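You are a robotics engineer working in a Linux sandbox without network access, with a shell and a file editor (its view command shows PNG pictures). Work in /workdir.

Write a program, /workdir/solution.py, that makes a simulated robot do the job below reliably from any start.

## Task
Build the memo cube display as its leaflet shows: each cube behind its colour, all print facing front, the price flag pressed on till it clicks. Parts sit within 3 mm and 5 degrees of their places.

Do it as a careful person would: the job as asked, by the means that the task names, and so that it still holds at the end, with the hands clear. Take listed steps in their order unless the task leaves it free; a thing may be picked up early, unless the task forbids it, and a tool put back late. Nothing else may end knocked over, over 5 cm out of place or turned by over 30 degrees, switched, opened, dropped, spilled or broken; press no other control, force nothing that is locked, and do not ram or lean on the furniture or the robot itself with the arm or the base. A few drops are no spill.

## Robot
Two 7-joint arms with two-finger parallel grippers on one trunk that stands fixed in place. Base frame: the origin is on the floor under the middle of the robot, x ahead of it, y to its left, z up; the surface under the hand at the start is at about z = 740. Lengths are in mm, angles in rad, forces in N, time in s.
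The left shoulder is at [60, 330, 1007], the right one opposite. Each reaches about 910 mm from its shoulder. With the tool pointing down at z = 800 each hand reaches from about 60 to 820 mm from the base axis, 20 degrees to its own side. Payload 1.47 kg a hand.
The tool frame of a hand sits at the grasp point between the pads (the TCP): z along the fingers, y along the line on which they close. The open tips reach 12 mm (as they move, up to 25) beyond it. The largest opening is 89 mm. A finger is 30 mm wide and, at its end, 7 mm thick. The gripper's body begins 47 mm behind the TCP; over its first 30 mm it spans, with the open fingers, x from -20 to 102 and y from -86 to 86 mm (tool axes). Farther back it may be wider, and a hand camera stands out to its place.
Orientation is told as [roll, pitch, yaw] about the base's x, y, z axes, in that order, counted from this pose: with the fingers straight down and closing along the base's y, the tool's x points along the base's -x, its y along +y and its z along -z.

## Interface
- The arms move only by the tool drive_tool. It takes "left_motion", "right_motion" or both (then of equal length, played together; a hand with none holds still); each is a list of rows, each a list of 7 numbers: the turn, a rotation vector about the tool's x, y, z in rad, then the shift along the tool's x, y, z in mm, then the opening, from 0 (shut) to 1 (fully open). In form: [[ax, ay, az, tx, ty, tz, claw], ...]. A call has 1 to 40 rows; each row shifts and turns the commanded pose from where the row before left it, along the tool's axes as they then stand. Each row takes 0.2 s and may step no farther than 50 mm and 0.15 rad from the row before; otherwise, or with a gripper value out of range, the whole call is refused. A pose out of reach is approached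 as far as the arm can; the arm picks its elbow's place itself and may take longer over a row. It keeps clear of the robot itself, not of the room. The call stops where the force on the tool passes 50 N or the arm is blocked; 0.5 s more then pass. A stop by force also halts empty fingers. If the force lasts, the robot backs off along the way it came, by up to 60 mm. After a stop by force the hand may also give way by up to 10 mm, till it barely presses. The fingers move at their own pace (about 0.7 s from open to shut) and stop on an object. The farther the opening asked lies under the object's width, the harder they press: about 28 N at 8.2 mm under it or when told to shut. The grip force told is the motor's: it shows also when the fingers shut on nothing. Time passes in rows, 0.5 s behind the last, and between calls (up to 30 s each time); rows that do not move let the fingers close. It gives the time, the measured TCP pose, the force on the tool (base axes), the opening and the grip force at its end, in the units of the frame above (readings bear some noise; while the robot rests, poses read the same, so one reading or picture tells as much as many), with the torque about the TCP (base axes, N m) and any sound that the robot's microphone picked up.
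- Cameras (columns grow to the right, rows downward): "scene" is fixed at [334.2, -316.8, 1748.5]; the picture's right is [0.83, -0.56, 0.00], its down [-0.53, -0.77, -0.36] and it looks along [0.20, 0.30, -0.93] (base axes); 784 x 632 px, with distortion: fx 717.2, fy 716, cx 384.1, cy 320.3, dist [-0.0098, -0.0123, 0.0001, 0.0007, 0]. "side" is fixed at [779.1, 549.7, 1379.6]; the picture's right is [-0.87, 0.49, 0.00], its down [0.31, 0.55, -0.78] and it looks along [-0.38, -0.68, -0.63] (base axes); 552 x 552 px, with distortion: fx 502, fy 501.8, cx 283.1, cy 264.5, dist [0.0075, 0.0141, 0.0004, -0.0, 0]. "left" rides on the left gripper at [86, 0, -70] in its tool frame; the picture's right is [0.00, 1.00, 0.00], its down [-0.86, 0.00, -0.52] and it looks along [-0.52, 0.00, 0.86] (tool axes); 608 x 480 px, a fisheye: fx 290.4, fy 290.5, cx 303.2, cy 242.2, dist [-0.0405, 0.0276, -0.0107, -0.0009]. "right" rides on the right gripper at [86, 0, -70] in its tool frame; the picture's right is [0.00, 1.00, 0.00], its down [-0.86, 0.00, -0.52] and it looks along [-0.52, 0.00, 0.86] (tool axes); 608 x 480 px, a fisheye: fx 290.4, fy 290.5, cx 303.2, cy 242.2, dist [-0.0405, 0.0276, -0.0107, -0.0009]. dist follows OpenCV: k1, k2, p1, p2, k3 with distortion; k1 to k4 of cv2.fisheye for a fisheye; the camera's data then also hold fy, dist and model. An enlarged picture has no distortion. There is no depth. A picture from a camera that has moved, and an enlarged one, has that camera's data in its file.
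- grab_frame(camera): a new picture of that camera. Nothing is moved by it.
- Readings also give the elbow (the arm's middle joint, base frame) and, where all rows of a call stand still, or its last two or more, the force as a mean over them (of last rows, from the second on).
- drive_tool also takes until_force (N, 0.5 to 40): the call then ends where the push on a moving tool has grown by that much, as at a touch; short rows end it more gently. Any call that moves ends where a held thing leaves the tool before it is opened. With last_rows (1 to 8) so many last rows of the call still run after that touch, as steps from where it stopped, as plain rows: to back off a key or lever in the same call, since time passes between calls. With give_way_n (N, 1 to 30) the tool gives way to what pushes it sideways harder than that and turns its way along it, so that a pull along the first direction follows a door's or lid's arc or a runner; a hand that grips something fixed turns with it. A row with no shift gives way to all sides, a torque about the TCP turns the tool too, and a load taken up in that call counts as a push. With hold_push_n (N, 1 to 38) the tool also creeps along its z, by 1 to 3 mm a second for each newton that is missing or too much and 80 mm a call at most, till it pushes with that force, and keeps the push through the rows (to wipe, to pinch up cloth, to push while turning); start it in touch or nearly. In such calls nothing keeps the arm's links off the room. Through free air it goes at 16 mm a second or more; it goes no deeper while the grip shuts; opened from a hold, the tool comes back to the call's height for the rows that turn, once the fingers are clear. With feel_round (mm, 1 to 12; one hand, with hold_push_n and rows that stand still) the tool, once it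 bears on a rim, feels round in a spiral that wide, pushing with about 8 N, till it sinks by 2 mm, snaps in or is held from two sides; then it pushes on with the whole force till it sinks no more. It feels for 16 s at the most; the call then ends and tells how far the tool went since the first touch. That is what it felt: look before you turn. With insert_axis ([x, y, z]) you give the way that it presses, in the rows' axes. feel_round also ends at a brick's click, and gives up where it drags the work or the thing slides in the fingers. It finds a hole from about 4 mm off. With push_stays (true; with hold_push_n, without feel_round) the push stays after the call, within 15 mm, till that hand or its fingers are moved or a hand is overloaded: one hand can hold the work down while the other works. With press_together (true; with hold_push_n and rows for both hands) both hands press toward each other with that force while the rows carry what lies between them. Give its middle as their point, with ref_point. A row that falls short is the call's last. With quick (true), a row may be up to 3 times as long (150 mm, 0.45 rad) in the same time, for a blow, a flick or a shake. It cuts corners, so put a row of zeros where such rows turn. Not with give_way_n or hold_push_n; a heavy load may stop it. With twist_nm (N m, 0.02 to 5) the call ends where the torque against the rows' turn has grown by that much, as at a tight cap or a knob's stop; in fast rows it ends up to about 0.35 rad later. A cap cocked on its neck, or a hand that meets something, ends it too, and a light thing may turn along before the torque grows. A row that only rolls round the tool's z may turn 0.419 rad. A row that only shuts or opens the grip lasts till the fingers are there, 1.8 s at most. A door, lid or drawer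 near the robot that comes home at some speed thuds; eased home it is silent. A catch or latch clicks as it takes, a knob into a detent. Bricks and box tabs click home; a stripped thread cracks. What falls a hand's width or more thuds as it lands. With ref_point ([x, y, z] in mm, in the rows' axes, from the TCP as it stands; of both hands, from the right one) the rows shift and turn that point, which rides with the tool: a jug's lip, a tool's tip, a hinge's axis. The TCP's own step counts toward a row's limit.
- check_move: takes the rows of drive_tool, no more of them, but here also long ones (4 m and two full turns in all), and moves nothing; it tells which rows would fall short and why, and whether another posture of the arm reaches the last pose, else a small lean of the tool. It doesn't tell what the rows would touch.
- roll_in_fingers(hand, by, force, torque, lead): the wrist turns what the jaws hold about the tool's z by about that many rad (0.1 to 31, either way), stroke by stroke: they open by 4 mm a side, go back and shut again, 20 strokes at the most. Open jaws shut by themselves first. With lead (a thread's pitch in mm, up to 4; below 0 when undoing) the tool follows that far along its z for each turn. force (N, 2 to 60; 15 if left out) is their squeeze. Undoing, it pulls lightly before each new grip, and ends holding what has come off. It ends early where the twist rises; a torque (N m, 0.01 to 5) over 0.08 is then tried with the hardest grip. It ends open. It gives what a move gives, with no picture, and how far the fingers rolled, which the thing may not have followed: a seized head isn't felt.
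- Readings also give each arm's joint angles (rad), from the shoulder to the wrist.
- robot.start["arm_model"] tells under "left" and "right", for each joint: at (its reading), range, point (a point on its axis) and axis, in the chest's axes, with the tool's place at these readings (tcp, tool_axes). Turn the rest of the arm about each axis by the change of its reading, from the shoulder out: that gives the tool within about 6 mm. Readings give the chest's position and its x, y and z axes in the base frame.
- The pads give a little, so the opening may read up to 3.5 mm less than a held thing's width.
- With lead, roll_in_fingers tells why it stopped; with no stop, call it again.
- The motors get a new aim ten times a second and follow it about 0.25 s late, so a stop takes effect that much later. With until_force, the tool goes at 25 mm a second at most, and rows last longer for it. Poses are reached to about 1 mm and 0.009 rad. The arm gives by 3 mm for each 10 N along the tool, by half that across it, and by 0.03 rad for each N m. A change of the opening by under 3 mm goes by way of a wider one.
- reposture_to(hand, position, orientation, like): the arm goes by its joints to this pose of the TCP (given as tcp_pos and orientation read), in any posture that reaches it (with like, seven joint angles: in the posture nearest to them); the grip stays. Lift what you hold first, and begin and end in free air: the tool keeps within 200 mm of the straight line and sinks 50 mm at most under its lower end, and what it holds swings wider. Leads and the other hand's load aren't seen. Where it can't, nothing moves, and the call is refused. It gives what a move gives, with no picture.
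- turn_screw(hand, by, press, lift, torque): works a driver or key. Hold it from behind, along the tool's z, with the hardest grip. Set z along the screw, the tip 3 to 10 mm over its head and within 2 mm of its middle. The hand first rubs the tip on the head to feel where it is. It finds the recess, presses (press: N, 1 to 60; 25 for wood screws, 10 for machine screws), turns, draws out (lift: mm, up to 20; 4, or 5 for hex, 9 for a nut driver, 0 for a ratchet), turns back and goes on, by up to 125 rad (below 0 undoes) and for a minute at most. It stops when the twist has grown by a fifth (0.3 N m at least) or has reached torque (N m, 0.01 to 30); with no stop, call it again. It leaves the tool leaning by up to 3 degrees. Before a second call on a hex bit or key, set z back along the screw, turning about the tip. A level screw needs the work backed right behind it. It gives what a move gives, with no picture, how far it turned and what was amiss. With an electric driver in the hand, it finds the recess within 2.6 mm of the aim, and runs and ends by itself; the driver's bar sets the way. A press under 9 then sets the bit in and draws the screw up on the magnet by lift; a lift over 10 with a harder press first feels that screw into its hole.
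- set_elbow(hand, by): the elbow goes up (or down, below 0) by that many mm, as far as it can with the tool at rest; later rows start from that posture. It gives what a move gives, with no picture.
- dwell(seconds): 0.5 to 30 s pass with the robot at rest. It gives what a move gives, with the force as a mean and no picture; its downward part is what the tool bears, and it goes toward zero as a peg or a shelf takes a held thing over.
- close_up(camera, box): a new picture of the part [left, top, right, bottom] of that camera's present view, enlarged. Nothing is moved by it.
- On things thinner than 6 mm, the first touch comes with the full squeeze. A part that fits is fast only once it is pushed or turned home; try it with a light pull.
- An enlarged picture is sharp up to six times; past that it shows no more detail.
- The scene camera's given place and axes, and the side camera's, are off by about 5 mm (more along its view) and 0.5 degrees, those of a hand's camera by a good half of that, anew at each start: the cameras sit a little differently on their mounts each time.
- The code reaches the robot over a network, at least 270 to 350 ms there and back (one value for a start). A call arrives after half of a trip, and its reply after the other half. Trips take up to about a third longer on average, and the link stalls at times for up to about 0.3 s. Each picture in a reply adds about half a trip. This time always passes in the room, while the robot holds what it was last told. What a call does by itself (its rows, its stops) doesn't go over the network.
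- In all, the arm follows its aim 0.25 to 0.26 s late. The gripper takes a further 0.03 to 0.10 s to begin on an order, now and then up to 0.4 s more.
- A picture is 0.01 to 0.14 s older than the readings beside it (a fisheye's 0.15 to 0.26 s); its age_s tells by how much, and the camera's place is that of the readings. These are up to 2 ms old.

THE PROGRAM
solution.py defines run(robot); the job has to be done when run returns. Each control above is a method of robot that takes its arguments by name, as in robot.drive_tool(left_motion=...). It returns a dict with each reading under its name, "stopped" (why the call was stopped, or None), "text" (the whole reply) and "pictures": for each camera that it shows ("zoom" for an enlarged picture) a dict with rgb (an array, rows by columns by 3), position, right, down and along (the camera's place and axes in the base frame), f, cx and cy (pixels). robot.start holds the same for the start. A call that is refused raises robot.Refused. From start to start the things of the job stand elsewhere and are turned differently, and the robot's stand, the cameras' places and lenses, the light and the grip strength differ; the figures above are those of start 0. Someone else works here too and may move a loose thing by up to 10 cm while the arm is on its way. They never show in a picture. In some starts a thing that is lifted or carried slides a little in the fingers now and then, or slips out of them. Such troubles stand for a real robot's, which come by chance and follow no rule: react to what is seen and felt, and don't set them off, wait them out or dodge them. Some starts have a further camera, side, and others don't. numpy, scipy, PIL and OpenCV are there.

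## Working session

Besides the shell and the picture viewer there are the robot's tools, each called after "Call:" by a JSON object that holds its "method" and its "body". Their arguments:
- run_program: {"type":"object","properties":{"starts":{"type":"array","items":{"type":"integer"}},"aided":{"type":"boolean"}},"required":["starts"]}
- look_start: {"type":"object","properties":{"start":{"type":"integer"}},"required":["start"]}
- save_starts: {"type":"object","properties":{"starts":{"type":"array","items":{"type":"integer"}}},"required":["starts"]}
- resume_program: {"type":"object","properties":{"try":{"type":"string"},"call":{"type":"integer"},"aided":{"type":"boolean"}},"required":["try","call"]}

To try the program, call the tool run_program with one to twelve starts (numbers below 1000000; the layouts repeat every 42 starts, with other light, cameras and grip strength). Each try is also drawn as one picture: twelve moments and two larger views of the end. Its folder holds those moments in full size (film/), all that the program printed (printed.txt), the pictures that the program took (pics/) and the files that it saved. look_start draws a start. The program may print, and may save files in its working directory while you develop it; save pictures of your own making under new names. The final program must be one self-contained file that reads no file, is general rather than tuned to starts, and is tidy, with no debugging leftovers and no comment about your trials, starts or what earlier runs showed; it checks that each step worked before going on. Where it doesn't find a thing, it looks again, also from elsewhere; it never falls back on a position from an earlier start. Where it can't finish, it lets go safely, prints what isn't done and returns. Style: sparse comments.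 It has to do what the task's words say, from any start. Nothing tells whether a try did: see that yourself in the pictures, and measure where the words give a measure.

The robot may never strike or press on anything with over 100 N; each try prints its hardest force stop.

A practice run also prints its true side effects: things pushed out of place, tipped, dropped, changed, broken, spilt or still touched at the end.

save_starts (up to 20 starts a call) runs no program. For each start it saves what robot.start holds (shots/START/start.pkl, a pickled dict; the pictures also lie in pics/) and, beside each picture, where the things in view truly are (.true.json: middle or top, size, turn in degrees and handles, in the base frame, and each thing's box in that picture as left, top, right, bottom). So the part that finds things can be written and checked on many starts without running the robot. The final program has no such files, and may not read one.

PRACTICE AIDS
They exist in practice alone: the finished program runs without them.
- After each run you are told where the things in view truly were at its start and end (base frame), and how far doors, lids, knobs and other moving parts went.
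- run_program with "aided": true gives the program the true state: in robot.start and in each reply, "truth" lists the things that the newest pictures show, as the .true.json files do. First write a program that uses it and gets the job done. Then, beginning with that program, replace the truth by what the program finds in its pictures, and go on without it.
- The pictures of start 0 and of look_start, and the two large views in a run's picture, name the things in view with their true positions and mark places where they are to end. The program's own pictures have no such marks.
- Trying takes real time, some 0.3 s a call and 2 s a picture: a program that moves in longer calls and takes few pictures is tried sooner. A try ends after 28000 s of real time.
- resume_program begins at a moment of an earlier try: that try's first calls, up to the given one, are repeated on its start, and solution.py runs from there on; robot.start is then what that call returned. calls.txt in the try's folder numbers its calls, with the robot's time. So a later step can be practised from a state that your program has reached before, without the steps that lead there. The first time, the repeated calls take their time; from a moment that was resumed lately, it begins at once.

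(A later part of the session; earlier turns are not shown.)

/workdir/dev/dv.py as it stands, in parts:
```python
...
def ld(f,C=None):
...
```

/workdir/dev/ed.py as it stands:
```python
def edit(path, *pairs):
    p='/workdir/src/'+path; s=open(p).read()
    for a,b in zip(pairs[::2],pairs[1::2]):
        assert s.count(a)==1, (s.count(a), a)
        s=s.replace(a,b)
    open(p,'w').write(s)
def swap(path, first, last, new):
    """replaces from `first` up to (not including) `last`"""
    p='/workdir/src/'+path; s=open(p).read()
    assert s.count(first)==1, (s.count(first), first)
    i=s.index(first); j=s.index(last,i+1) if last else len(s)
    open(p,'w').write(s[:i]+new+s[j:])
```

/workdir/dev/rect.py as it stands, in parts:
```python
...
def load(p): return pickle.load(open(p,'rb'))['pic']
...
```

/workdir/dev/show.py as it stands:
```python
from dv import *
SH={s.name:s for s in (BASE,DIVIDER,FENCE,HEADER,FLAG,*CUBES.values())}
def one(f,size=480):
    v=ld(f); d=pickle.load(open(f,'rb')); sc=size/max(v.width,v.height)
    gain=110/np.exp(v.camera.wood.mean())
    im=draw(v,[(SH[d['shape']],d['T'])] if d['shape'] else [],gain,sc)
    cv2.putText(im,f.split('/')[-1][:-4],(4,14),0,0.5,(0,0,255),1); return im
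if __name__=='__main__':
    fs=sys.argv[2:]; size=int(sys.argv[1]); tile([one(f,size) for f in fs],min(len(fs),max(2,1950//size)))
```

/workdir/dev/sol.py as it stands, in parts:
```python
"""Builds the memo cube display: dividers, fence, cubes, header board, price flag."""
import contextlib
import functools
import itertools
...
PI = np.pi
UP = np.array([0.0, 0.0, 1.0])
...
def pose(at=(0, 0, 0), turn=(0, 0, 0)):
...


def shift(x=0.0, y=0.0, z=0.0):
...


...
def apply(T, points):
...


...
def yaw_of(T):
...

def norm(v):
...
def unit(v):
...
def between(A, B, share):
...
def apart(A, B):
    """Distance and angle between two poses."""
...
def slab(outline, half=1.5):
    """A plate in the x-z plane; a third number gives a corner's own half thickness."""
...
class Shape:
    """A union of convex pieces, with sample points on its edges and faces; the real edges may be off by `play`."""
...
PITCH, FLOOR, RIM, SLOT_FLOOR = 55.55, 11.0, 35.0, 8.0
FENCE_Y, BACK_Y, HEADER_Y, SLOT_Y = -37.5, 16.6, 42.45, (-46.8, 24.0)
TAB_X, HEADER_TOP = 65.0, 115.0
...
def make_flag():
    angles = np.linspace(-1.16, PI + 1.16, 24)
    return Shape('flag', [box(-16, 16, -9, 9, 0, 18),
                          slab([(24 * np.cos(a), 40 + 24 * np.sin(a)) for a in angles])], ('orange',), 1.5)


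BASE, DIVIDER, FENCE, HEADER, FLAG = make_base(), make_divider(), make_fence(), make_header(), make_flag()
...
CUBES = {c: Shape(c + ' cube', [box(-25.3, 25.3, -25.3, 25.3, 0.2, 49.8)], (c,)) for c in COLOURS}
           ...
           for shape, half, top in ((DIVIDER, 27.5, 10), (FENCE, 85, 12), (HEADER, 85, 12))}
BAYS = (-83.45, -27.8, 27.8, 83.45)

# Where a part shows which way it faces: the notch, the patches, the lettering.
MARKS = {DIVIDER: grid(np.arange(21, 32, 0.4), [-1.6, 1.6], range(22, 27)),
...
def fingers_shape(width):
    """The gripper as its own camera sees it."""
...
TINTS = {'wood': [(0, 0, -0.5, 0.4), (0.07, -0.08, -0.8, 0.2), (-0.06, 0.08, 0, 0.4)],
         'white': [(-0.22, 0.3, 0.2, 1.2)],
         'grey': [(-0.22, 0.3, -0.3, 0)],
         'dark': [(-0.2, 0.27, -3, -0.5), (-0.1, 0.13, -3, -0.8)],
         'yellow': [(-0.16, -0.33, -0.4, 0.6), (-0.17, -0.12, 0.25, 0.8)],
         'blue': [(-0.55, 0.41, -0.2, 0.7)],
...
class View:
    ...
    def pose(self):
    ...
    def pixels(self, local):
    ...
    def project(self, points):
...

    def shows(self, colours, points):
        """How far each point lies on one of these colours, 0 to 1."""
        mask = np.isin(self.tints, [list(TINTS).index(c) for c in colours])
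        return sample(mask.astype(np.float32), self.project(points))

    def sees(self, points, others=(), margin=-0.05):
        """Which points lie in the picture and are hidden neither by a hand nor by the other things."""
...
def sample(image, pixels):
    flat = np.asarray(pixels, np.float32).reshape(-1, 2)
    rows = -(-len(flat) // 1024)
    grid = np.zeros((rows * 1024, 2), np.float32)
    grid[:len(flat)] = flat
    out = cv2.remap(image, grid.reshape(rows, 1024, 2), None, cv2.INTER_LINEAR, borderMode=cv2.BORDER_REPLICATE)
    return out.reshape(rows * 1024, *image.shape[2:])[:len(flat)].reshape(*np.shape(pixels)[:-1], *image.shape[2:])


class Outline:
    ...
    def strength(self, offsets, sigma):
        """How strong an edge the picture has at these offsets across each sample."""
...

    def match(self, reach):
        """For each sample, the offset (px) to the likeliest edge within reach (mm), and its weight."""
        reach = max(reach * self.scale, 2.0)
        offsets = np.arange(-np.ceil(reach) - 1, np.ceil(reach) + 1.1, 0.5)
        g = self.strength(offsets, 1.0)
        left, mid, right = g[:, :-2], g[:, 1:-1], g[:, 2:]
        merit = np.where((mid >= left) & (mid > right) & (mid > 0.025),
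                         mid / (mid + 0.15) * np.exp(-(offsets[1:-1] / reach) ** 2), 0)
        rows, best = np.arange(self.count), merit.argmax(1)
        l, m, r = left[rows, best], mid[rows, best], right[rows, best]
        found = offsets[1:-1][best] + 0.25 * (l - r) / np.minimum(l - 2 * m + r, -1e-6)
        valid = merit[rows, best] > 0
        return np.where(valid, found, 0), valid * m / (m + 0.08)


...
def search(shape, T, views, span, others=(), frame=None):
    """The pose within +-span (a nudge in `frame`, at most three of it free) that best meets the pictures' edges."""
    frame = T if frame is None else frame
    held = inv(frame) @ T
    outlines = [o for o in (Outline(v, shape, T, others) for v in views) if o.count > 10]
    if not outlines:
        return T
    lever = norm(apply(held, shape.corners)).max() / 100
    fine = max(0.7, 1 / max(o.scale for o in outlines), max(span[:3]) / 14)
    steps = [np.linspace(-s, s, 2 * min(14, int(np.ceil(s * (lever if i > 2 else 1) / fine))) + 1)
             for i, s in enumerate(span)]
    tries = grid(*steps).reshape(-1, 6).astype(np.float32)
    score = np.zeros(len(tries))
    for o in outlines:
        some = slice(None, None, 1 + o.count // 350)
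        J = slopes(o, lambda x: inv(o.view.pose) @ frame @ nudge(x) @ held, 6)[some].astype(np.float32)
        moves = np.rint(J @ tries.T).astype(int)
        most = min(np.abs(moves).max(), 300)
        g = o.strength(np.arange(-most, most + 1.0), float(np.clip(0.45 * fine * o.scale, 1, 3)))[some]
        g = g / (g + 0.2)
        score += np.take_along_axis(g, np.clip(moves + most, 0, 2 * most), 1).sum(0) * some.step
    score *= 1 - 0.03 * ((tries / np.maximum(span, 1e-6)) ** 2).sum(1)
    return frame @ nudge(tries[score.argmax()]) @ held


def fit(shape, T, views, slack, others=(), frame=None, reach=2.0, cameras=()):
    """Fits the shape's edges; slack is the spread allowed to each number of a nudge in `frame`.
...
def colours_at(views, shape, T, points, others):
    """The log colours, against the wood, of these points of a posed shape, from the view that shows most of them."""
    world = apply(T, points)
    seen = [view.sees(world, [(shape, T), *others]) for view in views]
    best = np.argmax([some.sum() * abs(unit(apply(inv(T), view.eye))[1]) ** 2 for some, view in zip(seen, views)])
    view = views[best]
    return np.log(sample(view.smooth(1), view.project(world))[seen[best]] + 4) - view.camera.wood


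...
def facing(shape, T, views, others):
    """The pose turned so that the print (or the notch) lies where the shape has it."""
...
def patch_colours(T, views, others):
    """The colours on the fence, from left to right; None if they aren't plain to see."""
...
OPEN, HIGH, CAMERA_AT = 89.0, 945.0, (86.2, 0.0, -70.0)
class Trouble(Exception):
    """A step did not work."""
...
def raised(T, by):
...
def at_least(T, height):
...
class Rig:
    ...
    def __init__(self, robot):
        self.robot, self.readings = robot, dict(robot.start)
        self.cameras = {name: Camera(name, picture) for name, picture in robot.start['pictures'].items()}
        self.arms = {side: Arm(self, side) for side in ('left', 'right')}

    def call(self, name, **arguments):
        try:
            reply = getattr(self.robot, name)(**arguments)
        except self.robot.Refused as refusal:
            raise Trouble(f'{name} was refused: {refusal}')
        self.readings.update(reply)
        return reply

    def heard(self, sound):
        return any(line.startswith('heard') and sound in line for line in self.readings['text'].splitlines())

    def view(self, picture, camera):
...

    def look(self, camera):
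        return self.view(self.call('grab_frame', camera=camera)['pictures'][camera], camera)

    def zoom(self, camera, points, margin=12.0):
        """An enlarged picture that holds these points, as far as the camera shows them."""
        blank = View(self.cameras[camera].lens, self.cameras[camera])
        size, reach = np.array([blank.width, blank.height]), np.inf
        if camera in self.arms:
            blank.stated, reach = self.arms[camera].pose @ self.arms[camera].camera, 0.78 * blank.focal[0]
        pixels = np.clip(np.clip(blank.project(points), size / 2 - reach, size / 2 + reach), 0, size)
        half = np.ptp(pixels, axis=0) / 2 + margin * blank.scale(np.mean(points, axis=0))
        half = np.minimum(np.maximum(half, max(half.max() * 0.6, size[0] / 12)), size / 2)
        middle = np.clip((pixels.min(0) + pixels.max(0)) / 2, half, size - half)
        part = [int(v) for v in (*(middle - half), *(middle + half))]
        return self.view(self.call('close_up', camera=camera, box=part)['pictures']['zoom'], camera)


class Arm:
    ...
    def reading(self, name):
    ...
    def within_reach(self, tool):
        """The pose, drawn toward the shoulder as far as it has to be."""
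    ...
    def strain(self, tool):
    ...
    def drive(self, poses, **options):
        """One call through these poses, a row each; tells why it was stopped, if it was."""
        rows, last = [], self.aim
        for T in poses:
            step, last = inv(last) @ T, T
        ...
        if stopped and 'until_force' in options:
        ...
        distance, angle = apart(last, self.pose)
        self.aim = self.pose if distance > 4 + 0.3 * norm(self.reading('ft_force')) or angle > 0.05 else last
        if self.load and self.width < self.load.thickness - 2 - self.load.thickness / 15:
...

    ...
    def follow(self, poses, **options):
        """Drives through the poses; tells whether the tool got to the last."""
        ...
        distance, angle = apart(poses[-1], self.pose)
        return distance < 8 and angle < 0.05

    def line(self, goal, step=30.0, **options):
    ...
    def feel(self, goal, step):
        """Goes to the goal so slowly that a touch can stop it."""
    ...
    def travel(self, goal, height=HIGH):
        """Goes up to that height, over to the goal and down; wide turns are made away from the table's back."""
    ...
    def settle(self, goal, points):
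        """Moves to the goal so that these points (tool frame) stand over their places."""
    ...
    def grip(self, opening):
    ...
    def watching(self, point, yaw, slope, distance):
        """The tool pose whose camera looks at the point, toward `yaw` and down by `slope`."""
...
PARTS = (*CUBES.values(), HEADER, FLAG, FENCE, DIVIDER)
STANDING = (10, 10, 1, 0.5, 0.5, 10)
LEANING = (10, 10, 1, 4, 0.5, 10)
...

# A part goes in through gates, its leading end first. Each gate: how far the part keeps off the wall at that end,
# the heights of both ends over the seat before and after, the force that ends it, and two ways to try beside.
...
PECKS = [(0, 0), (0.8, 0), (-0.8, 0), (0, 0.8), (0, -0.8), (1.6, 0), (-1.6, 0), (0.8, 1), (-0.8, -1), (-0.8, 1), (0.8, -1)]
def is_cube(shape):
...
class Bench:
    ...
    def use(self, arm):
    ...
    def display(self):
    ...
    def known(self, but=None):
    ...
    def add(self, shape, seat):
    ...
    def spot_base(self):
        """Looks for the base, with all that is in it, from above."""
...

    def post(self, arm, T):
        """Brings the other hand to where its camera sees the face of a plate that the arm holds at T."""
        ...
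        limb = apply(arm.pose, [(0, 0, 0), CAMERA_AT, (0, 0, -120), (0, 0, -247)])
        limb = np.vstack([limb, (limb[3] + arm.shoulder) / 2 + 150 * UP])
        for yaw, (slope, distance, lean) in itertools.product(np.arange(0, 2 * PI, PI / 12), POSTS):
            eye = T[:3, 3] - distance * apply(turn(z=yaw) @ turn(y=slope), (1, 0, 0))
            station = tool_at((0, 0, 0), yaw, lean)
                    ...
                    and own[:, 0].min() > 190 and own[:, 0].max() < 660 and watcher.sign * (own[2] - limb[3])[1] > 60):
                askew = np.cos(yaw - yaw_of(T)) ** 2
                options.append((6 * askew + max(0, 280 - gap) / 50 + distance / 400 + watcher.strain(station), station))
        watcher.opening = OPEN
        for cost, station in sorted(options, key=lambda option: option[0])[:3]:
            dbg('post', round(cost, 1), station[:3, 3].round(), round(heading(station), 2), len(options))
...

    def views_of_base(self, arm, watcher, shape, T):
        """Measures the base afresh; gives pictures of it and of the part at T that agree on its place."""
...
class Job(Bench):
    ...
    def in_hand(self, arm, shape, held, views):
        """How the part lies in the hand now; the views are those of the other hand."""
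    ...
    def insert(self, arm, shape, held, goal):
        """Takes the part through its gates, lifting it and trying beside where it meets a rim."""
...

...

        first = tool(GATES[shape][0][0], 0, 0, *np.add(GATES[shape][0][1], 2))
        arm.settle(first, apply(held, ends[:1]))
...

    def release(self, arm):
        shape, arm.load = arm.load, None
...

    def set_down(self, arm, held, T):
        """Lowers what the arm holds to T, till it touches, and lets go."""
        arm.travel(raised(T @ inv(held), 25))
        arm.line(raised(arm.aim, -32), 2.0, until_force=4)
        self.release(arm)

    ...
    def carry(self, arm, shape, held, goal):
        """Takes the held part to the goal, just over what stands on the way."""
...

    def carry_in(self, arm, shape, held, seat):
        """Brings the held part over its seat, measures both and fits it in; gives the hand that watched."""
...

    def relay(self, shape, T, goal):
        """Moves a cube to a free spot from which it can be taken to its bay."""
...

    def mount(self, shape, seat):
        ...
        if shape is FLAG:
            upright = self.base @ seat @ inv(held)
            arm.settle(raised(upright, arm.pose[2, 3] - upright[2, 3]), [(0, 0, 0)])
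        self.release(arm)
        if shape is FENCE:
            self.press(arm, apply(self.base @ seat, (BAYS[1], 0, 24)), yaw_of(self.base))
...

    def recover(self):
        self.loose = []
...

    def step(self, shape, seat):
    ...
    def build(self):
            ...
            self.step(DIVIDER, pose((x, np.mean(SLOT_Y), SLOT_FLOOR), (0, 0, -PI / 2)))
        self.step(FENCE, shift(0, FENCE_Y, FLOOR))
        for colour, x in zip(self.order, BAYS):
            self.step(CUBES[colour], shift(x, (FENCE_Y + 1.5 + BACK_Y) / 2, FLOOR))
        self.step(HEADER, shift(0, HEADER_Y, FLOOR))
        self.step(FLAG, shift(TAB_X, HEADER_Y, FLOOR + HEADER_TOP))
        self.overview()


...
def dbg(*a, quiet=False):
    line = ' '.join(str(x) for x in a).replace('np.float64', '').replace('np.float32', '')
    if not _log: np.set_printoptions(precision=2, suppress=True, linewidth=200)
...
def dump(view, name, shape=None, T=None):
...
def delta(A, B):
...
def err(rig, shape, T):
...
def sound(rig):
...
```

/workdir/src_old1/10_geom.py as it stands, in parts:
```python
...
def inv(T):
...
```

View /workdir/out/a.png

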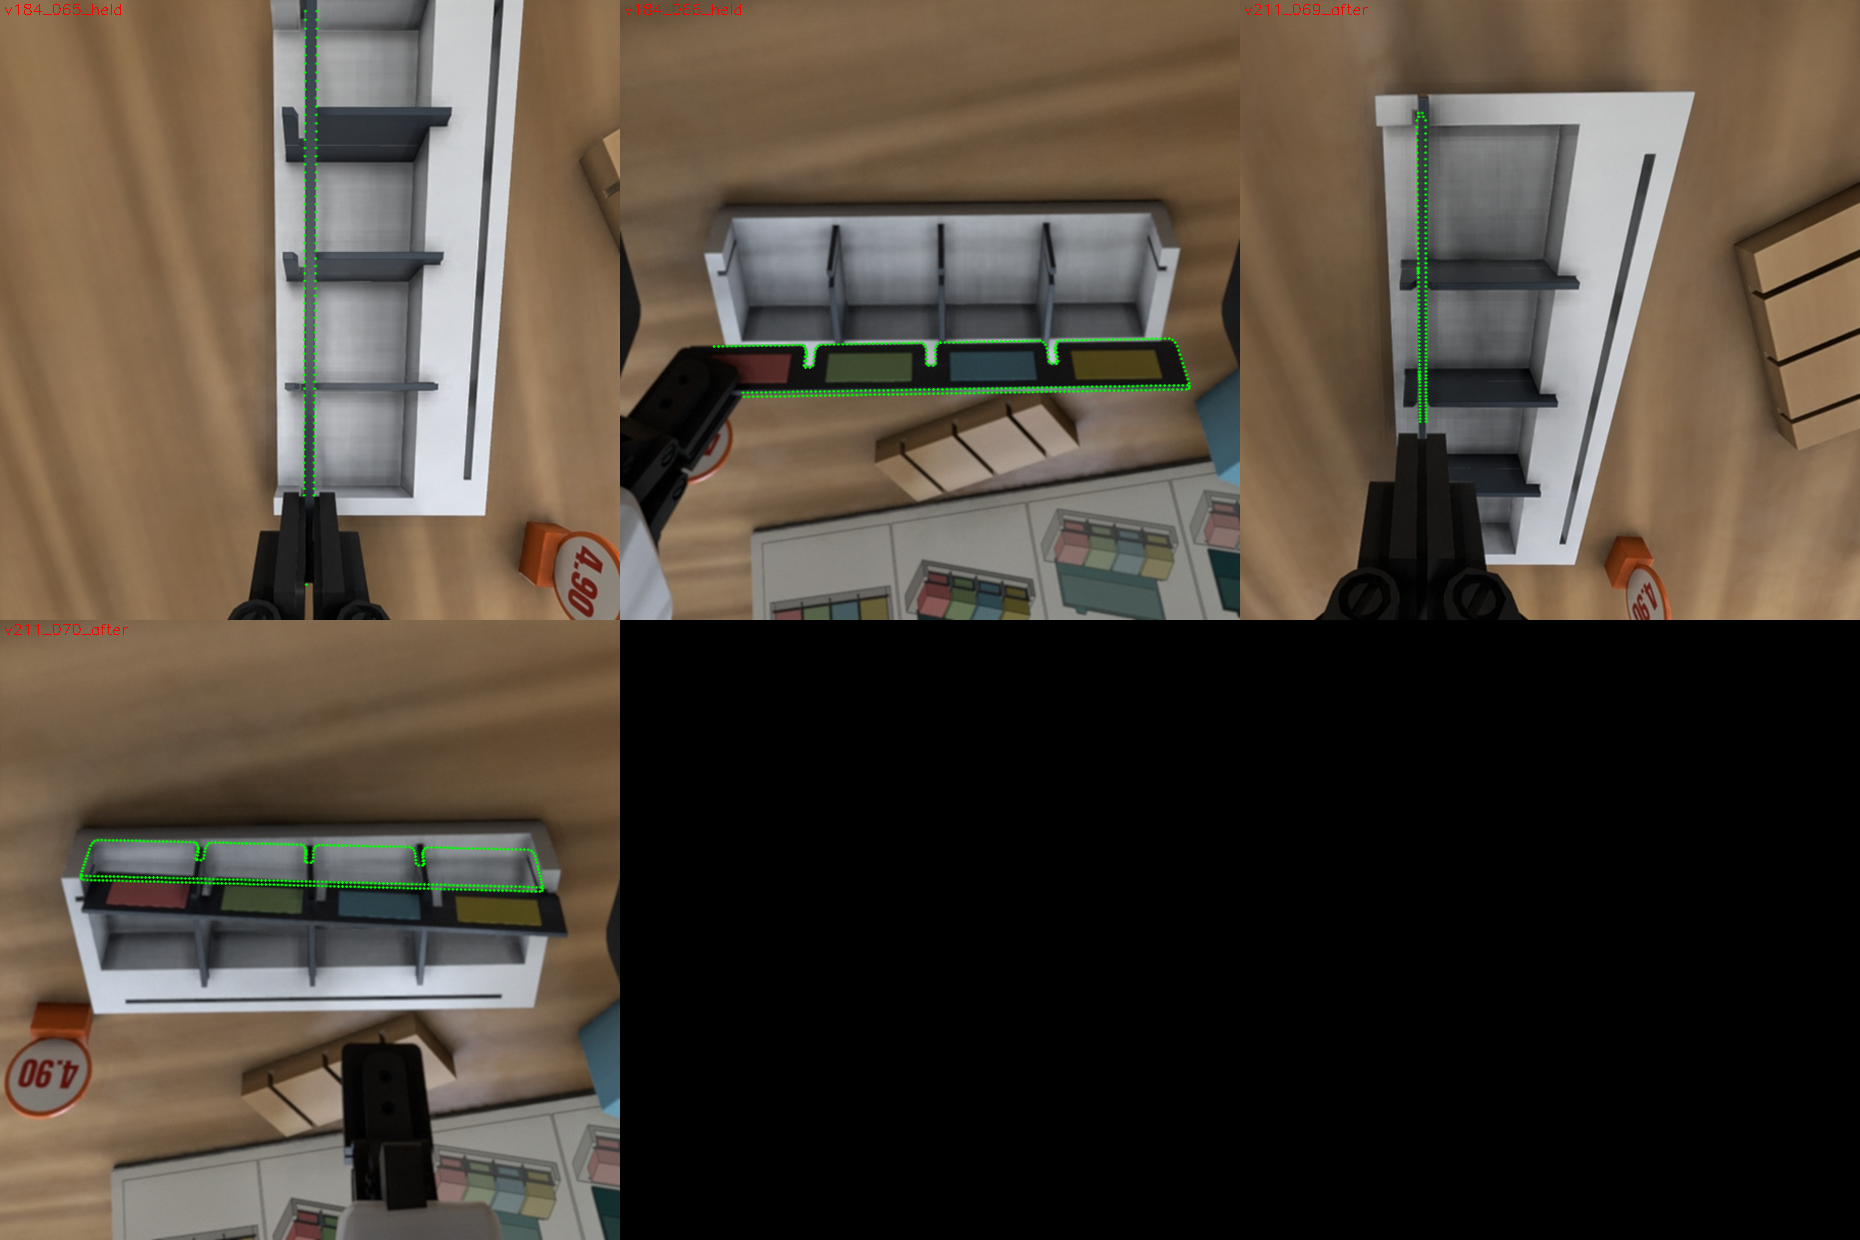

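```bash
cd /workdir && rm out/a.png; python3 dev/show.py 480 runs/019_start6/v466*held* runs/019_start15/v406*held* runs/019_start4/v478*after* runs/019_start4/v461*held*
```

```text
(no output)
```

View /workdir/out/a.png

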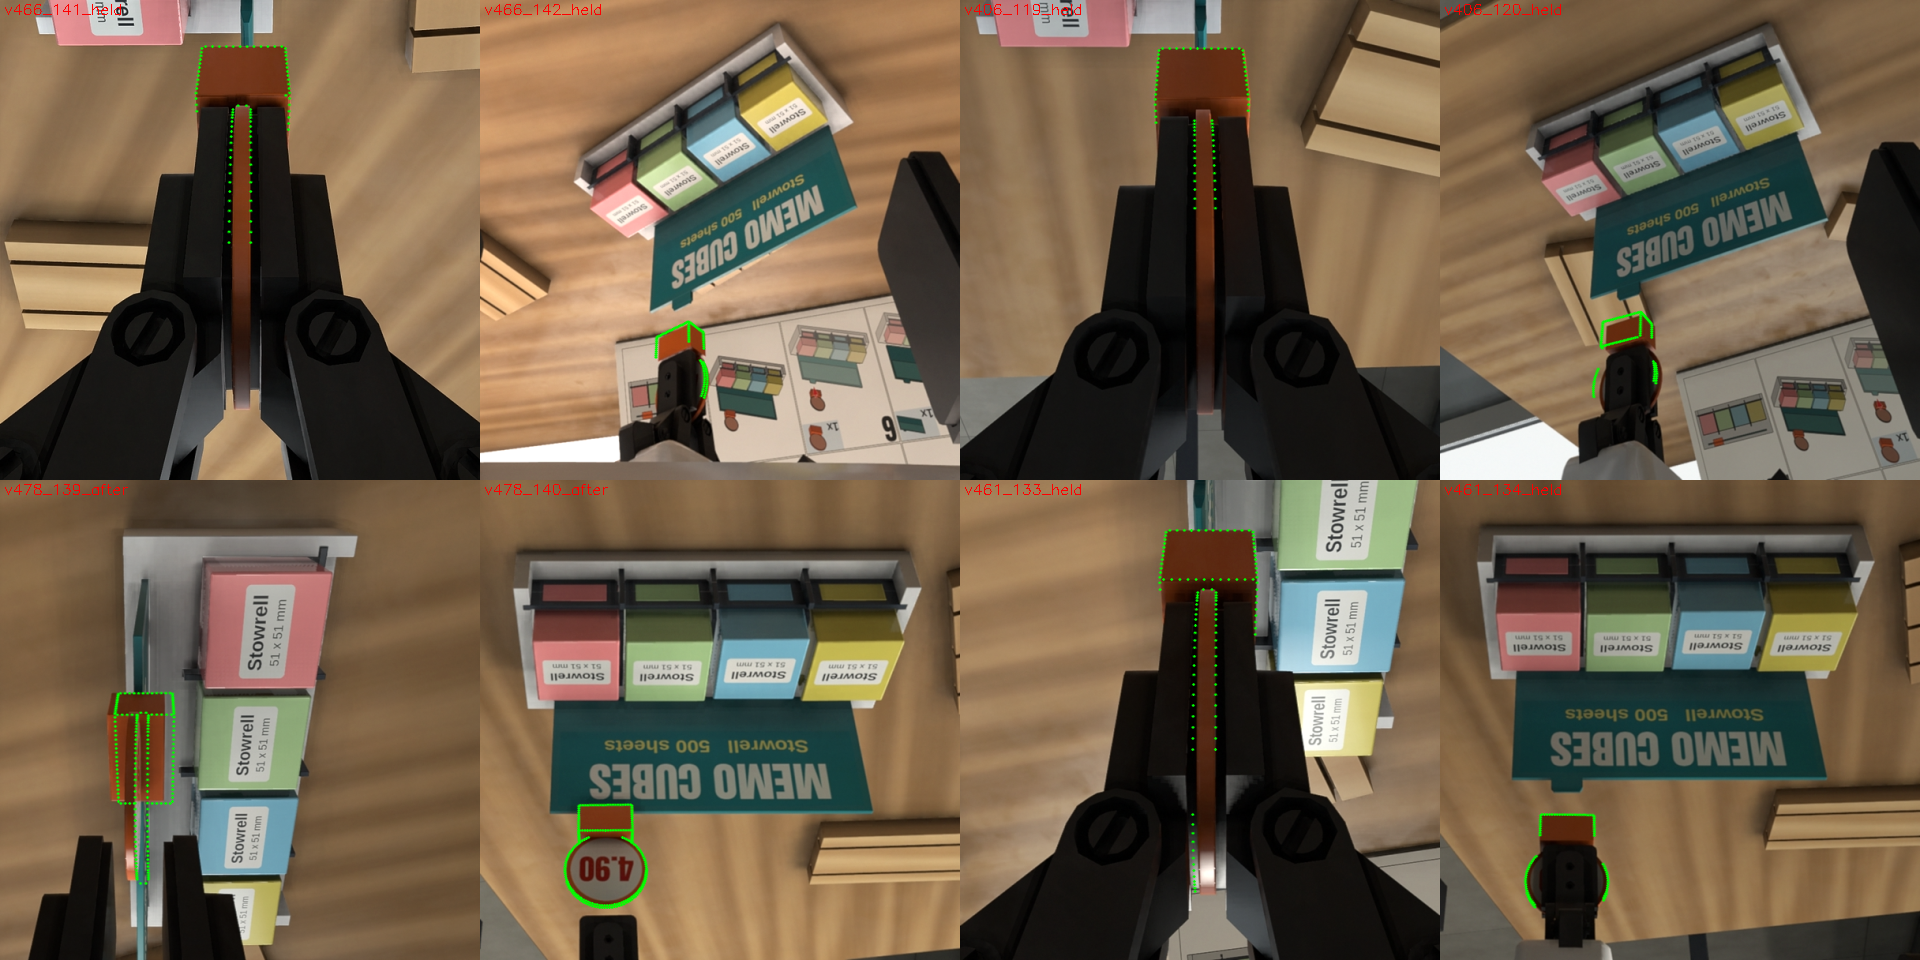

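```bash
cd /workdir && cat runs/019_start*/log.txt | awk '/====/{n=$3} /\] placed/{print n, $0}' | python3 -c "
import sys,re,collections,numpy as np
d=collections.defaultdict(list)
for l in sys.stdin:
    n=l.split()[0]; n='cube' if n in('yellow','blue','green','pink') else n
    v=[float(x) for x in re.findall(r'-?\d+\.?\d*',l.split('placed')[1])]
    d[n].append(v[:7])
np.set_printoptions(precision=2,suppress=True,linewidth=150)
for n,v in d.items():
    v=np.array(v); print(n,len(v),'support',np.sort(v[:,0])[:6],'max',np.abs(v[:,1:]).max(0),'p90',np.percentile(np.abs(v[:,1:]),90,axis=0))
"; cat runs/019_start*/log.txt | awk '/====/{n=$3} /\] in hand/{print n, $4}' | sort | awk '{a[$1]=a[$1]" "$2} END{for(k in a)print k,substr(a[k],1,70)}'; cat runs/019_start*/log.txt | grep -cE "relay"; cat runs/019_start*/log.txt | grep -E "travel short|NO POST|crowded|relay" | cut -c1-170 | head -20
```

```text
divider 35 support [0.73 0.74 0.74 0.75 0.77 0.77] max [0.94 0.78 2.1  1.23 0.3  0.58] p90 [0.85 0.52 1.2  0.96 0.19 0.37]
fence 11 support [0.34 0.67 0.69 0.75 0.76 0.77] max [0.53 0.9  7.65 1.97 2.96 0.18] p90 [0.48 0.85 0.61 1.9  0.22 0.14]
cube 40 support [0.75 0.81 0.81 0.82 0.82 0.82] max [1.36 0.91 1.57 0.97 2.4  0.53] p90 [1.07 0.58 1.02 0.64 1.79 0.36]
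header 9 support [0.68 0.71 0.76 0.81 0.84 0.84] max [0.43 0.62 1.14 1.9  0.09 0.1 ] p90 [0.3  0.59 0.68 1.83 0.08 0.07]
flag 9 support [0.5  0.53 0.69 0.7  0.73 0.74] max [0.86 0.76 2.37 1.74 1.36 0.81] p90 [0.84 0.67 1.89 1.24 0.94 0.61]
divider  0.62 0.69 0.71 0.75 0.75 0.76 0.76 0.76 0.77 0.77 0.79 0.79 0.79 0.8 
flag  0.45 0.45 0.48 0.51 0.51 0.53 0.61 0.61 0.67 0.7 0.75 0.75
fence  0.64 0.66 0.68 0.68 0.71 0.72 0.73 0.78 0.83 0.85 0.89
yellow  0.8 0.81 0.82 0.83 0.84 0.85 0.86 0.88 0.91 0.93 0.93 0.96 0.98 0.99 
pink  0.9 0.96 0.97 0.99 0.99 0.99 0.99 1.0 1.0 1.0
header  0.64 0.69 0.7 0.72 0.72 0.73 0.73 0.73 0.73 0.73 0.75 0.77 0.77 0.77 
green  0.89 0.91 0.91 0.94 0.95 0.95 0.99 0.99 0.99 1.0
blue  0.85 0.92 0.96 0.96 0.97 0.97 0.99 0.99 0.99 1.0
5
[162] crowded [(21, 9, 0, (111.0)), (22, 9, 0, (116.0)), (22, 9, 1, (111.0)), (23, 12, 0, (109.0)), (24, 12, 0, (114.0)), (24, 12, 1, (114.0)), (25, 11, 0, (116.0)), (26,
[200] crowded [(59, 56, 0, (3.0)), (62, 58, 0, (3.0)), (63, 57, 0, (3.0)), (74, 72, 0, (0.0)), (79, 76, 0, (0.0)), (81, 74, 0, (-3.0)), (81, 72, 0, (7.0)), (84, 80, 0, (0
[202] relay [ 435. -225.  740.]
[44] travel short left [719. 172. 945.] ((8.368294929657704), (0.0022554627123495567)) -0.41 [ 0.12  0.86  0.25  0.83 -0.19  1.47 -0.38] None
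[350] travel short right [ 563. -483. 1005.] ((8.278322938284475), (0.008638198522905885)) 0.04 [-0.59  0.15  0.33  1.76 -0.06  1.23  0.06] None
[204] crowded [(37, 28, 0, (7.0)), (38, 34, 0, (3.0)), (39, 33, 0, (3.0)), (43, 40, 0, (3.0)), (46, 38, 0, (7.0)), (56, 49, 0, (7.0)), (57, 56, 0, (0.0)), (61, 59, 0, (0.
[204] crowded [(28, 22, 0, (-0.0)), (30, 27, 0, (0.0)), (30, 27, 0, (-0.0)), (31, 24, 0, (-0.0)), (33, 24, 0, (-0.0)), (33, 30, 0, (-0.0)), (37, 31, 0, (0.0)), (37, 28, 0
[206] relay [345.  45. 740.]
[197] travel short right [ 300. -520. 1080.] ((9.171017728983504), (0.01977465040582852)) -2.66 [-2.23  1.26  2.43  2.17 -0.78  2.   -1.67] None
[283] crowded [(166, 159, 0, (-7.0)), (171, 165, 0, (-7.0)), (172, 164, 0, (-7.0)), (196, 190, 0, (-3.0)), (199, 195, 0, (-3.0)), (201, 198, 0, (-3.0)), (201, 196, 0, (0.
[286] relay [ 525. -135.  740.]
[375] travel short left [622. 201. 875.] ((8.338927022016957), (0.006289530476760729)) 2.85 [-0.17  0.53  0.49  1.66 -0.3   1.03  3.06] None
[225] crowded [(50, 38, 0, (7.0)), (56, 46, 0, (7.0)), (72, 62, 0, (7.0)), (73, 67, 0, (3.0)), (76, 69, 0, (3.0)), (79, 70, 0, (3.0)), (81, 72, 0, (3.0)), (91, 83, 0, (3.
[225] crowded [(49, 38, 0, (7.0)), (56, 46, 0, (7.0)), (71, 62, 0, (7.0)), (73, 67, 0, (3.0)), (76, 69, 0, (3.0)), (79, 70, 0, (3.0)), (81, 72, 0, (3.0)), (91, 83, 0, (3.
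[227] relay [330. -90. 740.]
[544] crowded [(101, 94, 0, (7.0)), (117, 109, 0, (7.0)), (131, 122, 0, (7.0)), (133, 127, 0, (7.0)), (136, 133, 0, (3.0)), (145, 138, 0, (7.0)), (148, 144, 0, (3.0)), (1
[546] relay [405.  90. 740.]
```

```bash
cd /workdir/dev && python3 - <<'EOF'
from ed import *
edit('10_geom.py', "import contextlib\n", "import collections\nimport contextlib\n",
"slab([(24 * np.cos(a), 40 + 24 * np.sin(a)) for a in angles])], ('orange',), 1.5)", "slab([(24 * np.cos(a), 40 + 24 * np.sin(a)) for a in angles], 1.2)], ('orange',), 1.5)",
"BAYS = (-83.45, -27.8, 27.8, 83.45)\n", """BAYS = (-83.45, -27.8, 27.8, 83.45)
SIGN = Shape('sign', HEADER.pieces + [piece + (TAB_X, 0, HEADER_TOP) for piece in FLAG.pieces])
""")
edit('20_view.py',
"""    def match(self, reach):""", """    def backed(self, offsets, colours):
        \"\"\"Whether these colours lie just inside the silhouette, with each sample moved by these offsets.\"\"\"
        at = self.pixels[:, None] + (offsets[:, None] - 3) * self.across[:, None]
        return np.maximum(sample(self.view.mask(colours), at), ~self.rim[:, None])

    def match(self, reach):""",
"""    def shows(self, colours, points):
        \"\"\"How far each point lies on one of these colours, 0 to 1.\"\"\"
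        mask = np.isin(self.tints, [list(TINTS).index(c) for c in colours])
        return sample(mask.astype(np.float32), self.project(points))
""", """    def mask(self, colours):
        return np.isin(self.tints, [list(TINTS).index(c) for c in colours]).astype(np.float32)

    def shows(self, colours, points):
        \"\"\"How far each point lies on one of these colours, 0 to 1.\"\"\"
        return sample(self.mask(colours), self.project(points))
""",
"""        g = o.strength(np.arange(-most, most + 1.0), float(np.clip(0.45 * fine * o.scale, 1, 3)))[some]
        g = g / (g + 0.2)
""", """        offsets = np.arange(-most, most + 1.0)
        g = o.strength(offsets, float(np.clip(0.45 * fine * o.scale, 1, 3)))[some]
        g = g / (g + 0.2)
        if shape is HEADER:
            g *= 0.3 + 0.7 * o.backed(offsets, shape.colours)[some]
""")
edit('30_find.py',
"""    seen = [view.sees(world, [(shape, T), *others]) for view in views]
    best = np.argmax([some.sum() * abs(unit(apply(inv(T), view.eye))[1]) ** 2 for some, view in zip(seen, views)])
""", """    square = [abs(unit(apply(inv(T), view.eye) - shape.middle)[1]) for view in views]
    seen = [view.sees(world, [(shape, T), *others]) & (cos > 0.22) for cos, view in zip(square, views)]
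    best = np.argmax([some.sum() * cos ** 2 for some, cos in zip(seen, square)])
""")
edit('20_view.py', """    flat = np.asarray(pixels, np.float32).reshape(-1, 2)
    rows = -(-len(flat) // 1024)""", """    flat = np.asarray(pixels, np.float32).reshape(-1, 2)
    rows = len(flat) // 1024 + 1""")
edit('40_rig.py',
"        self.robot, self.readings = robot, dict(robot.start)\n", "        self.robot, self.readings, self.snaps = robot, dict(robot.start), 0\n",
"""        self.readings.update(reply)
        return reply

    def heard(self, sound):
        return any(line.startswith('heard') and sound in line for line in self.readings['text'].splitlines())
""", """        self.readings.update(reply)
        self.snaps += any(line.startswith('heard') and 'snap' in line for line in reply['text'].splitlines())
        dbg('  sound', sound(self)) if sound(self) else None
        return reply
""",
"""    def look(self, camera):""", """    def preview(self, camera, tool=None):
        \"\"\"A view with no picture: what the camera has in sight, a hand's from that pose of its tool.\"\"\"
        view = View(self.cameras[camera].lens, self.cameras[camera])
        if camera in self.arms:
            arm = self.arms[camera]
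            tool = arm.pose if tool is None else tool
            view.stated, view.blockers = tool @ arm.camera, [(fingers_shape(round(arm.opening)), tool, 4.0)]
        return view

    def look(self, camera):""",
"""        blank = View(self.cameras[camera].lens, self.cameras[camera])
        size, reach = np.array([blank.width, blank.height]), np.inf
        if camera in self.arms:
            blank.stated, reach = self.arms[camera].pose @ self.arms[camera].camera, 0.78 * blank.focal[0]
""", """        blank = self.preview(camera)
        size, reach = np.array([blank.width, blank.height]), 0.78 * blank.focal[0] if camera in self.arms else np.inf
""",
"distance > 4 + 0.3 * norm(self.reading('ft_force')) or angle > 0.05", "distance > 5 + 0.8 * norm(self.reading('ft_force')) or angle > 0.05",
"        return distance < 8 and angle < 0.05", "        return distance < 10 and angle < 0.05")

swap('50_job.py', "# A part goes in through gates", "PECKS =", '''# A part goes in through gates, its leading end first. A gate gives how far the part keeps off the wall at that end,
# the heights of both ends over the seat (before it, after it, and under which it is passed), the force that ends
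# a try, and two ways to try beside.
Gate = collections.namedtuple('Gate', 'inward before after passed force ways')
ALONG, ACROSS, LEAD, TRAIL = np.array([(1, 0, 0), (0, 1, 1), (0, 1, 0.1), (0, 0, 1)])
GATES = {DIVIDER: [Gate(1.5, (29, 29), (21, 21), (24.5, 24.5), 3, (ACROSS, ALONG)),
                   Gate(0, (21, 21), (5, 5), (7.5, 7.5), 5, (ALONG, ACROSS)),
                   Gate(-0.3, (5, 5), (-4, -4), (2.2, 2.2), 4, (-ALONG, TRAIL))],
         FENCE: [Gate(0, (26, 36), (19, 29), (22, 34), 2, (LEAD, ALONG)),
                 Gate(0, (17, 27), (14, 18), (22, 22), 5, (TRAIL, ALONG))],
         HEADER: [Gate(2, (26, 32), (19, 25), (22, 29), 2.5, (ACROSS, ALONG)),
                  Gate(0, (19, 26), (12, 19), (17, 22), 2.5, (TRAIL, ALONG)),
                  Gate(0, (16, 16), (-6, -6), (2.2, 2.2), 8, (ACROSS, ALONG))],
         FLAG: [Gate(0, (13, 13), (2, 2), (6.5, 6.5), 3, (ACROSS, ALONG))],
         **{cube: [Gate(0, (32, 32), (26, 26), (28, 28), 4, (ALONG, TRAIL)),
                   Gate(0, (26, 26), (18, 18), (21, 21), 4, (ACROSS, TRAIL)),
                   Gate(0, (18, 18), (-7, -7), (2.2, 2.2), 8, (ALONG, ACROSS))] for cube in CUBES.values()}}
''')
edit('50_job.py',
"    def post(self, arm, T):", "    def post(self, arm, shape, T):",
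"""        limb = np.vstack([limb, (limb[3] + arm.shoulder) / 2 + 150 * UP])
""", """        limb = np.vstack([limb, (limb[3] + arm.shoulder) / 2 + 150 * UP])
        wanted, watcher.opening = np.vstack([apply(T, shape.points[::5]), apply(self.base, BASE.points[::20])]), OPEN
""",
"""                askew = np.cos(yaw - yaw_of(T)) ** 2
                options.append((6 * askew + max(0, 280 - gap) / 50 + distance / 400 + watcher.strain(station), station))
        watcher.opening = OPEN
""", """                cost = 6 * np.cos(yaw - yaw_of(T)) ** 2 + max(0, 280 - gap) / 50 + distance / 400
                unseen = 1 - self.rig.preview(watcher.side, station).sees(wanted).mean()
                options.append((cost + 8 * unseen + watcher.strain(station), station))
""")
swap('50_job.py', "        first = tool(GATES[shape][0][0]", "    def release(", '''        first = tool(GATES[shape][0].inward, 0, 0, *np.add(GATES[shape][0].before, 2))
        arm.settle(first, apply(held, ends[:1]))
        fix, offset, clear = arm.aim @ inv(first), np.zeros(3), 0.0
        for gate in GATES[shape]:
            for steps in PECKS:
                aside = offset + np.dot(steps, gate.ways)
                start, end = (fix @ tool(aside[0] + gate.inward, *aside[1:], *z) for z in (gate.before, gate.after))
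                start = at_least(start, clear)
                arm.follow([at_least(arm.aim, start[2, 3]), start, start])
                count = int(np.subtract(gate.before, gate.after).max() / (2 if gate.before[0] > 15 > gate.after[1] else 1))
                stopped = arm.drive([between(start, end, (i + 1) / count) for i in range(count)], until_force=gate.force)
                heights = apply(inv(goal) @ arm.pose @ held, ends)[:, 2]
                dbg('  peck', steps, (apply(inv(goal) @ arm.pose @ held, ends) - ends).round(1).tolist(), bool(stopped), arm.reading('ft_force') @ goal[:3, :3], arm.reading('ft_torque') @ goal[:3, :3])
                free = not stopped and arm.reading('ft_force')[2] < 2
                if free and heights.max() < -3:
                    raise Trouble(f'the {shape.name} met no seat')
                if free and gate.after[0] > 0 or (heights < gate.passed).all():
                    offset, clear = aside, 0.0
                    break
                clear = arm.pose[2, 3] + 2
            else:
                raise Trouble(f'the {shape.name} did not go in')

    def click(self, arm, held, goal):
        """Presses the flag on, holding it over its place against the arm's give, till it snaps."""
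        place, snaps = arm.pose, self.rig.snaps
        for _ in range(14):
            if self.rig.snaps > snaps or arm.reading('ft_force')[2] > 32:
                break
            arm.line(shift(*(place - arm.pose)[:2, 3], -2.5) @ arm.aim)
            dbg('  click', (inv(goal) @ arm.pose @ held)[:3, 3].round(1), (arm.aim - arm.pose)[:3, 3].round(1), arm.reading('ft_force') @ goal[:3, :3])
            if (inv(goal) @ arm.pose @ held)[2, 3] < -5 and arm.reading('ft_force')[2] < 3:
                raise Trouble('the price flag missed the tab')
        arm.line(raised(place, arm.pose[2, 3] - place[2, 3]))
        return self.rig.snaps > snaps

    def board_in(self, views, shape, others=()):
        """The pose of the header board, which may lean in its slot."""
        board, others = self.base @ SEATS[HEADER], self.known()[:1] + self.display()[1:9] + list(others)
        T = search(shape, board, views, (2, 0, 0, 5, 0, 0), others)
        T, support = fit(shape, T, views, (1, 0.5, 0.5, 4, 0.3, 0.5), others)
        dbg('board', round(support, 2), delta(board, T), err(self.rig, FLAG, T @ shift(TAB_X, 0, HEADER_TOP)))
        for view in views: dump(view, 'board', HEADER, T)
        return T

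    def straighten(self, arm, watcher, held):
        """Lets go of the flag with the board upright, and takes hold again while it leans."""
        lean = 0.0
        for attempt in range(4):
            tool = self.base @ shift(y=-lean) @ SEATS[FLAG] @ inv(held)
            if attempt:
                arm.opening = 26.0
                arm.line(raised(tool, 60))
                arm.feel(raised(tool, 8), 4.0)
                arm.grip(0.0)
            arm.settle(raised(tool, arm.pose[2, 3] - tool[2, 3]), [(0, 0, 0)])
            self.release(arm, FLAG)
            board = self.board_in(self.views_of_base(arm, watcher, FLAG, self.base @ SEATS[FLAG]), SIGN)
            off = apply(inv(self.base) @ board, (0, 0, HEADER_TOP + 32))[1] - HEADER_Y
            dbg('lean', round(off, 1))
            if abs(off) < 1.8:
                break
            lean += 0.7 * np.sign(off)

''')
swap('50_job.py', "    def release(", "    def set_down(", '''    def release(self, arm, shape):
        arm.load = None
        arm.grip(shape.thickness + 8)
        arm.line(raised(arm.aim, 70), 20.0)

''')
edit('50_job.py', "        arm.line(raised(arm.aim, -32), 2.0, until_force=4)\n        self.release(arm)", "        arm.line(raised(arm.aim, -32), 2.0, until_force=4)\n        self.release(arm, arm.load)",
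"STANDING = ", """SEATS = {FENCE: shift(0, FENCE_Y, FLOOR), HEADER: shift(0, HEADER_Y, FLOOR),
         FLAG: shift(TAB_X, HEADER_Y, FLOOR + HEADER_TOP)}
STANDING = """)
swap('50_job.py', "    def carry_in(", "    def relay(", '''    def sight(self, arm, watcher, shape, held):
        """Measures the base and the held part; gives the views and the part's pose in the hand."""
        views = self.views_of_base(arm, watcher, shape, arm.pose @ held)
        return views, self.in_hand(arm, shape, held, views[1:])

    def carry_in(self, arm, shape, held, seat):
        """Brings the held part over its seat, measures both and fits it in; gives the hand that watched."""
        above, watcher = seat @ shift(z=GATES[shape][0].before[0] + (40 if shape is FENCE else 24)), None
        for _ in range(5):
            try:
                self.carry(arm, shape, held, self.base @ above)
                watcher = watcher or (None if is_cube(shape) else self.post(arm, shape, arm.pose @ held))
                try:
                    views, held = self.sight(arm, watcher, shape, held)
                except Trouble:
                    watcher = None
                    self.spot_base()
                    raise
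                goal = self.base @ seat
                if shape is FENCE and views[1:]:
                    T = facing(shape, arm.pose @ held, views[1:], self.display())
                    self.order = patch_colours(T, views[1:], self.display()) or self.order
                    if apart(T, arm.pose @ held)[1] > 1:
                        held, watcher = inv(arm.pose) @ T, None
                        self.use(arm)
                        raise Trouble('the fence faces the wrong way')
                if shape is FLAG:
                    goal = self.board_in(views, HEADER, [(FLAG, arm.pose @ held)]) @ shift(TAB_X, 0, HEADER_TOP)
                self.insert(arm, shape, held, goal)
                if shape is FENCE:
                    held = self.sight(arm, watcher, shape, held)[1]
                    ends = apply(inv(self.base @ seat) @ arm.pose @ held, [(-113, 0, 0), (113, 0, 0)])
                    dbg('ends', ends.round(1).tolist())
                    if ends[:, 2].max() > 22.5:
                        raise Trouble('the fence rests on a wall')
                if shape is FLAG:
                    self.clicked = self.click(arm, held, goal) or self.click(arm, held, goal)
                return watcher, held
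            except Trouble as trouble:
                if not arm.load:
                    raise
                print(trouble)
                dbg('TROUBLE', trouble)
        self.set_down(arm, held, self.origin)
        raise Trouble(f'the {shape.name} was put back')

''')
edit('50_job.py', """            upright = self.base @ seat @ inv(held)
            arm.settle(raised(upright, arm.pose[2, 3] - upright[2, 3]), [(0, 0, 0)])
        self.release(arm)
""", """            self.straighten(arm, watcher, held)
        else:
            self.release(arm, shape)
""",
"""        self.step(FENCE, shift(0, FENCE_Y, FLOOR))
""", """        self.step(FENCE, SEATS[FENCE])
        if self.order is None:
            self.read_fence()
""", """        self.step(HEADER, shift(0, HEADER_Y, FLOOR))
        self.step(FLAG, shift(TAB_X, HEADER_Y, FLOOR + HEADER_TOP))
""", """        self.step(HEADER, SEATS[HEADER])
        self.step(FLAG, SEATS[FLAG])
""",
"    def recover(self):", '''    def read_fence(self):
        """Looks at the mounted fence from the front for the order of its colours."""
        T = self.base @ SEATS[FENCE]
        for aside, arm in itertools.product((0, 0.5, -0.5), (self.left, self.right)):
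            tool = arm.watching(T[:3, 3], yaw_of(T) + PI / 2 + aside, 1.0, 280)
            with contextlib.suppress(Trouble):
                self.use(arm).travel(arm.within_reach(at_least(tool, HIGH - 15)))
                self.order = patch_colours(T, [self.rig.zoom(arm.side, apply(T, FENCE.corners))], self.display()[:-1])
            if self.order:
                return
        raise Trouble('the colours on the fence were not read')

    def recover(self):''')
edit('50_job.py', "self.known()[:1] + self.display()[1:9] + list(others)", "[thing for thing in self.display() if thing[0] is not HEADER] + list(others)")
EOF
cd /workdir && dev/build.sh && cat > dev/t8.py <<'EOF'
from dv import *
import sol
# header in-hand search on saved watcher views, started from displaced poses
for f in sorted(glob.glob('/workdir/runs/019_start*/v*held.pkl')):
    d=pickle.load(open(f,'rb'))
    if d['shape']!='header': continue
    v=ld(f); T=d['T']; out=[]
    for dz in (-6,0,8):
        U=T@shift(3,0,dz); frame=U@shift(0,0,94)
        U=search(HEADER,U,[v],(12,0,12,0,14,0),[],frame)
        U,s=fit(HEADER,U,[v],(4,.01,4,.01,4,.01),[],frame)
        out.append(((inv(T)@U)[[0,2],3].round(1).tolist(),round(s,2)))
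    print(f.split('/')[-2],f.split('/')[-1][:4],out)
EOF
python3 dev/t8.py | sed 's/np.float64//g' | head -16
```

```text
019_start10 v390 [([-0.0, 0.0], (0.94)), ([-0.0, 0.0], (0.95)), ([-0.0, 0.0], (0.95))]
019_start12 v350 [([0.0, -0.0], (0.92)), ([0.0, -0.0], (0.92)), ([0.0, 0.0], (0.92))]
019_start14 v369 [([0.0, -0.0], (0.77)), ([-0.0, -0.0], (0.77)), ([0.0, -0.0], (0.77))]
019_start15 v370 [([-0.0, -0.0], (0.78)), ([-0.0, -0.0], (0.78)), ([-0.0, -0.0], (0.78))]
019_start23 v370 [([0.0, -0.0], (0.92)), ([0.0, -0.0], (0.92)), ([-0.0, -0.0], (0.92))]
019_start24 v341 [([0.0, 0.0], (0.72)), ([0.0, 0.0], (0.72)), ([0.0, 0.0], (0.72))]
019_start24 v351 [([-0.0, -0.0], (0.73)), ([-0.0, -0.0], (0.73)), ([1.0, 17.4], (0.82))]
019_start24 v366 [([0.0, 0.0], (0.69)), ([-0.0, -0.0], (0.69)), ([-0.0, 0.0], (0.69))]
019_start24 v408 [([-0.0, 0.0], (0.72)), ([-0.0, -0.0], (0.72)), ([0.2, 8.8], (0.79))]
019_start24 v421 [([-0.0, -0.0], (0.73)), ([-0.0, 0.0], (0.73)), ([1.0, 19.2], (0.82))]
019_start24 v434 [([0.0, 0.0], (0.73)), ([-0.0, 0.0], (0.73)), ([-0.0, 0.0], (0.73))]
019_start24 v475 [([-0.0, 0.0], (0.75)), ([0.0, -0.0], (0.75)), ([0.4, 10.0], (0.79))]
019_start24 v489 [([0.0, -0.0], (0.76)), ([0.0, -0.0], (0.78)), ([0.4, 20.1], (0.82))]
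019_start24 v502 [([0.0, -0.0], (0.73)), ([0.0, -0.0], (0.73)), ([0.0, -0.0], (0.73))]
019_start37 v346 [([0.0, 0.0], (0.77)), ([0.0, 0.0], (0.77)), ([0.0, 0.0], (0.76))]
019_start4 v425 [([0.0, 0.0], (0.76)), ([0.0, 0.0], (0.76)), ([0.0, 0.0], (0.74))]
```

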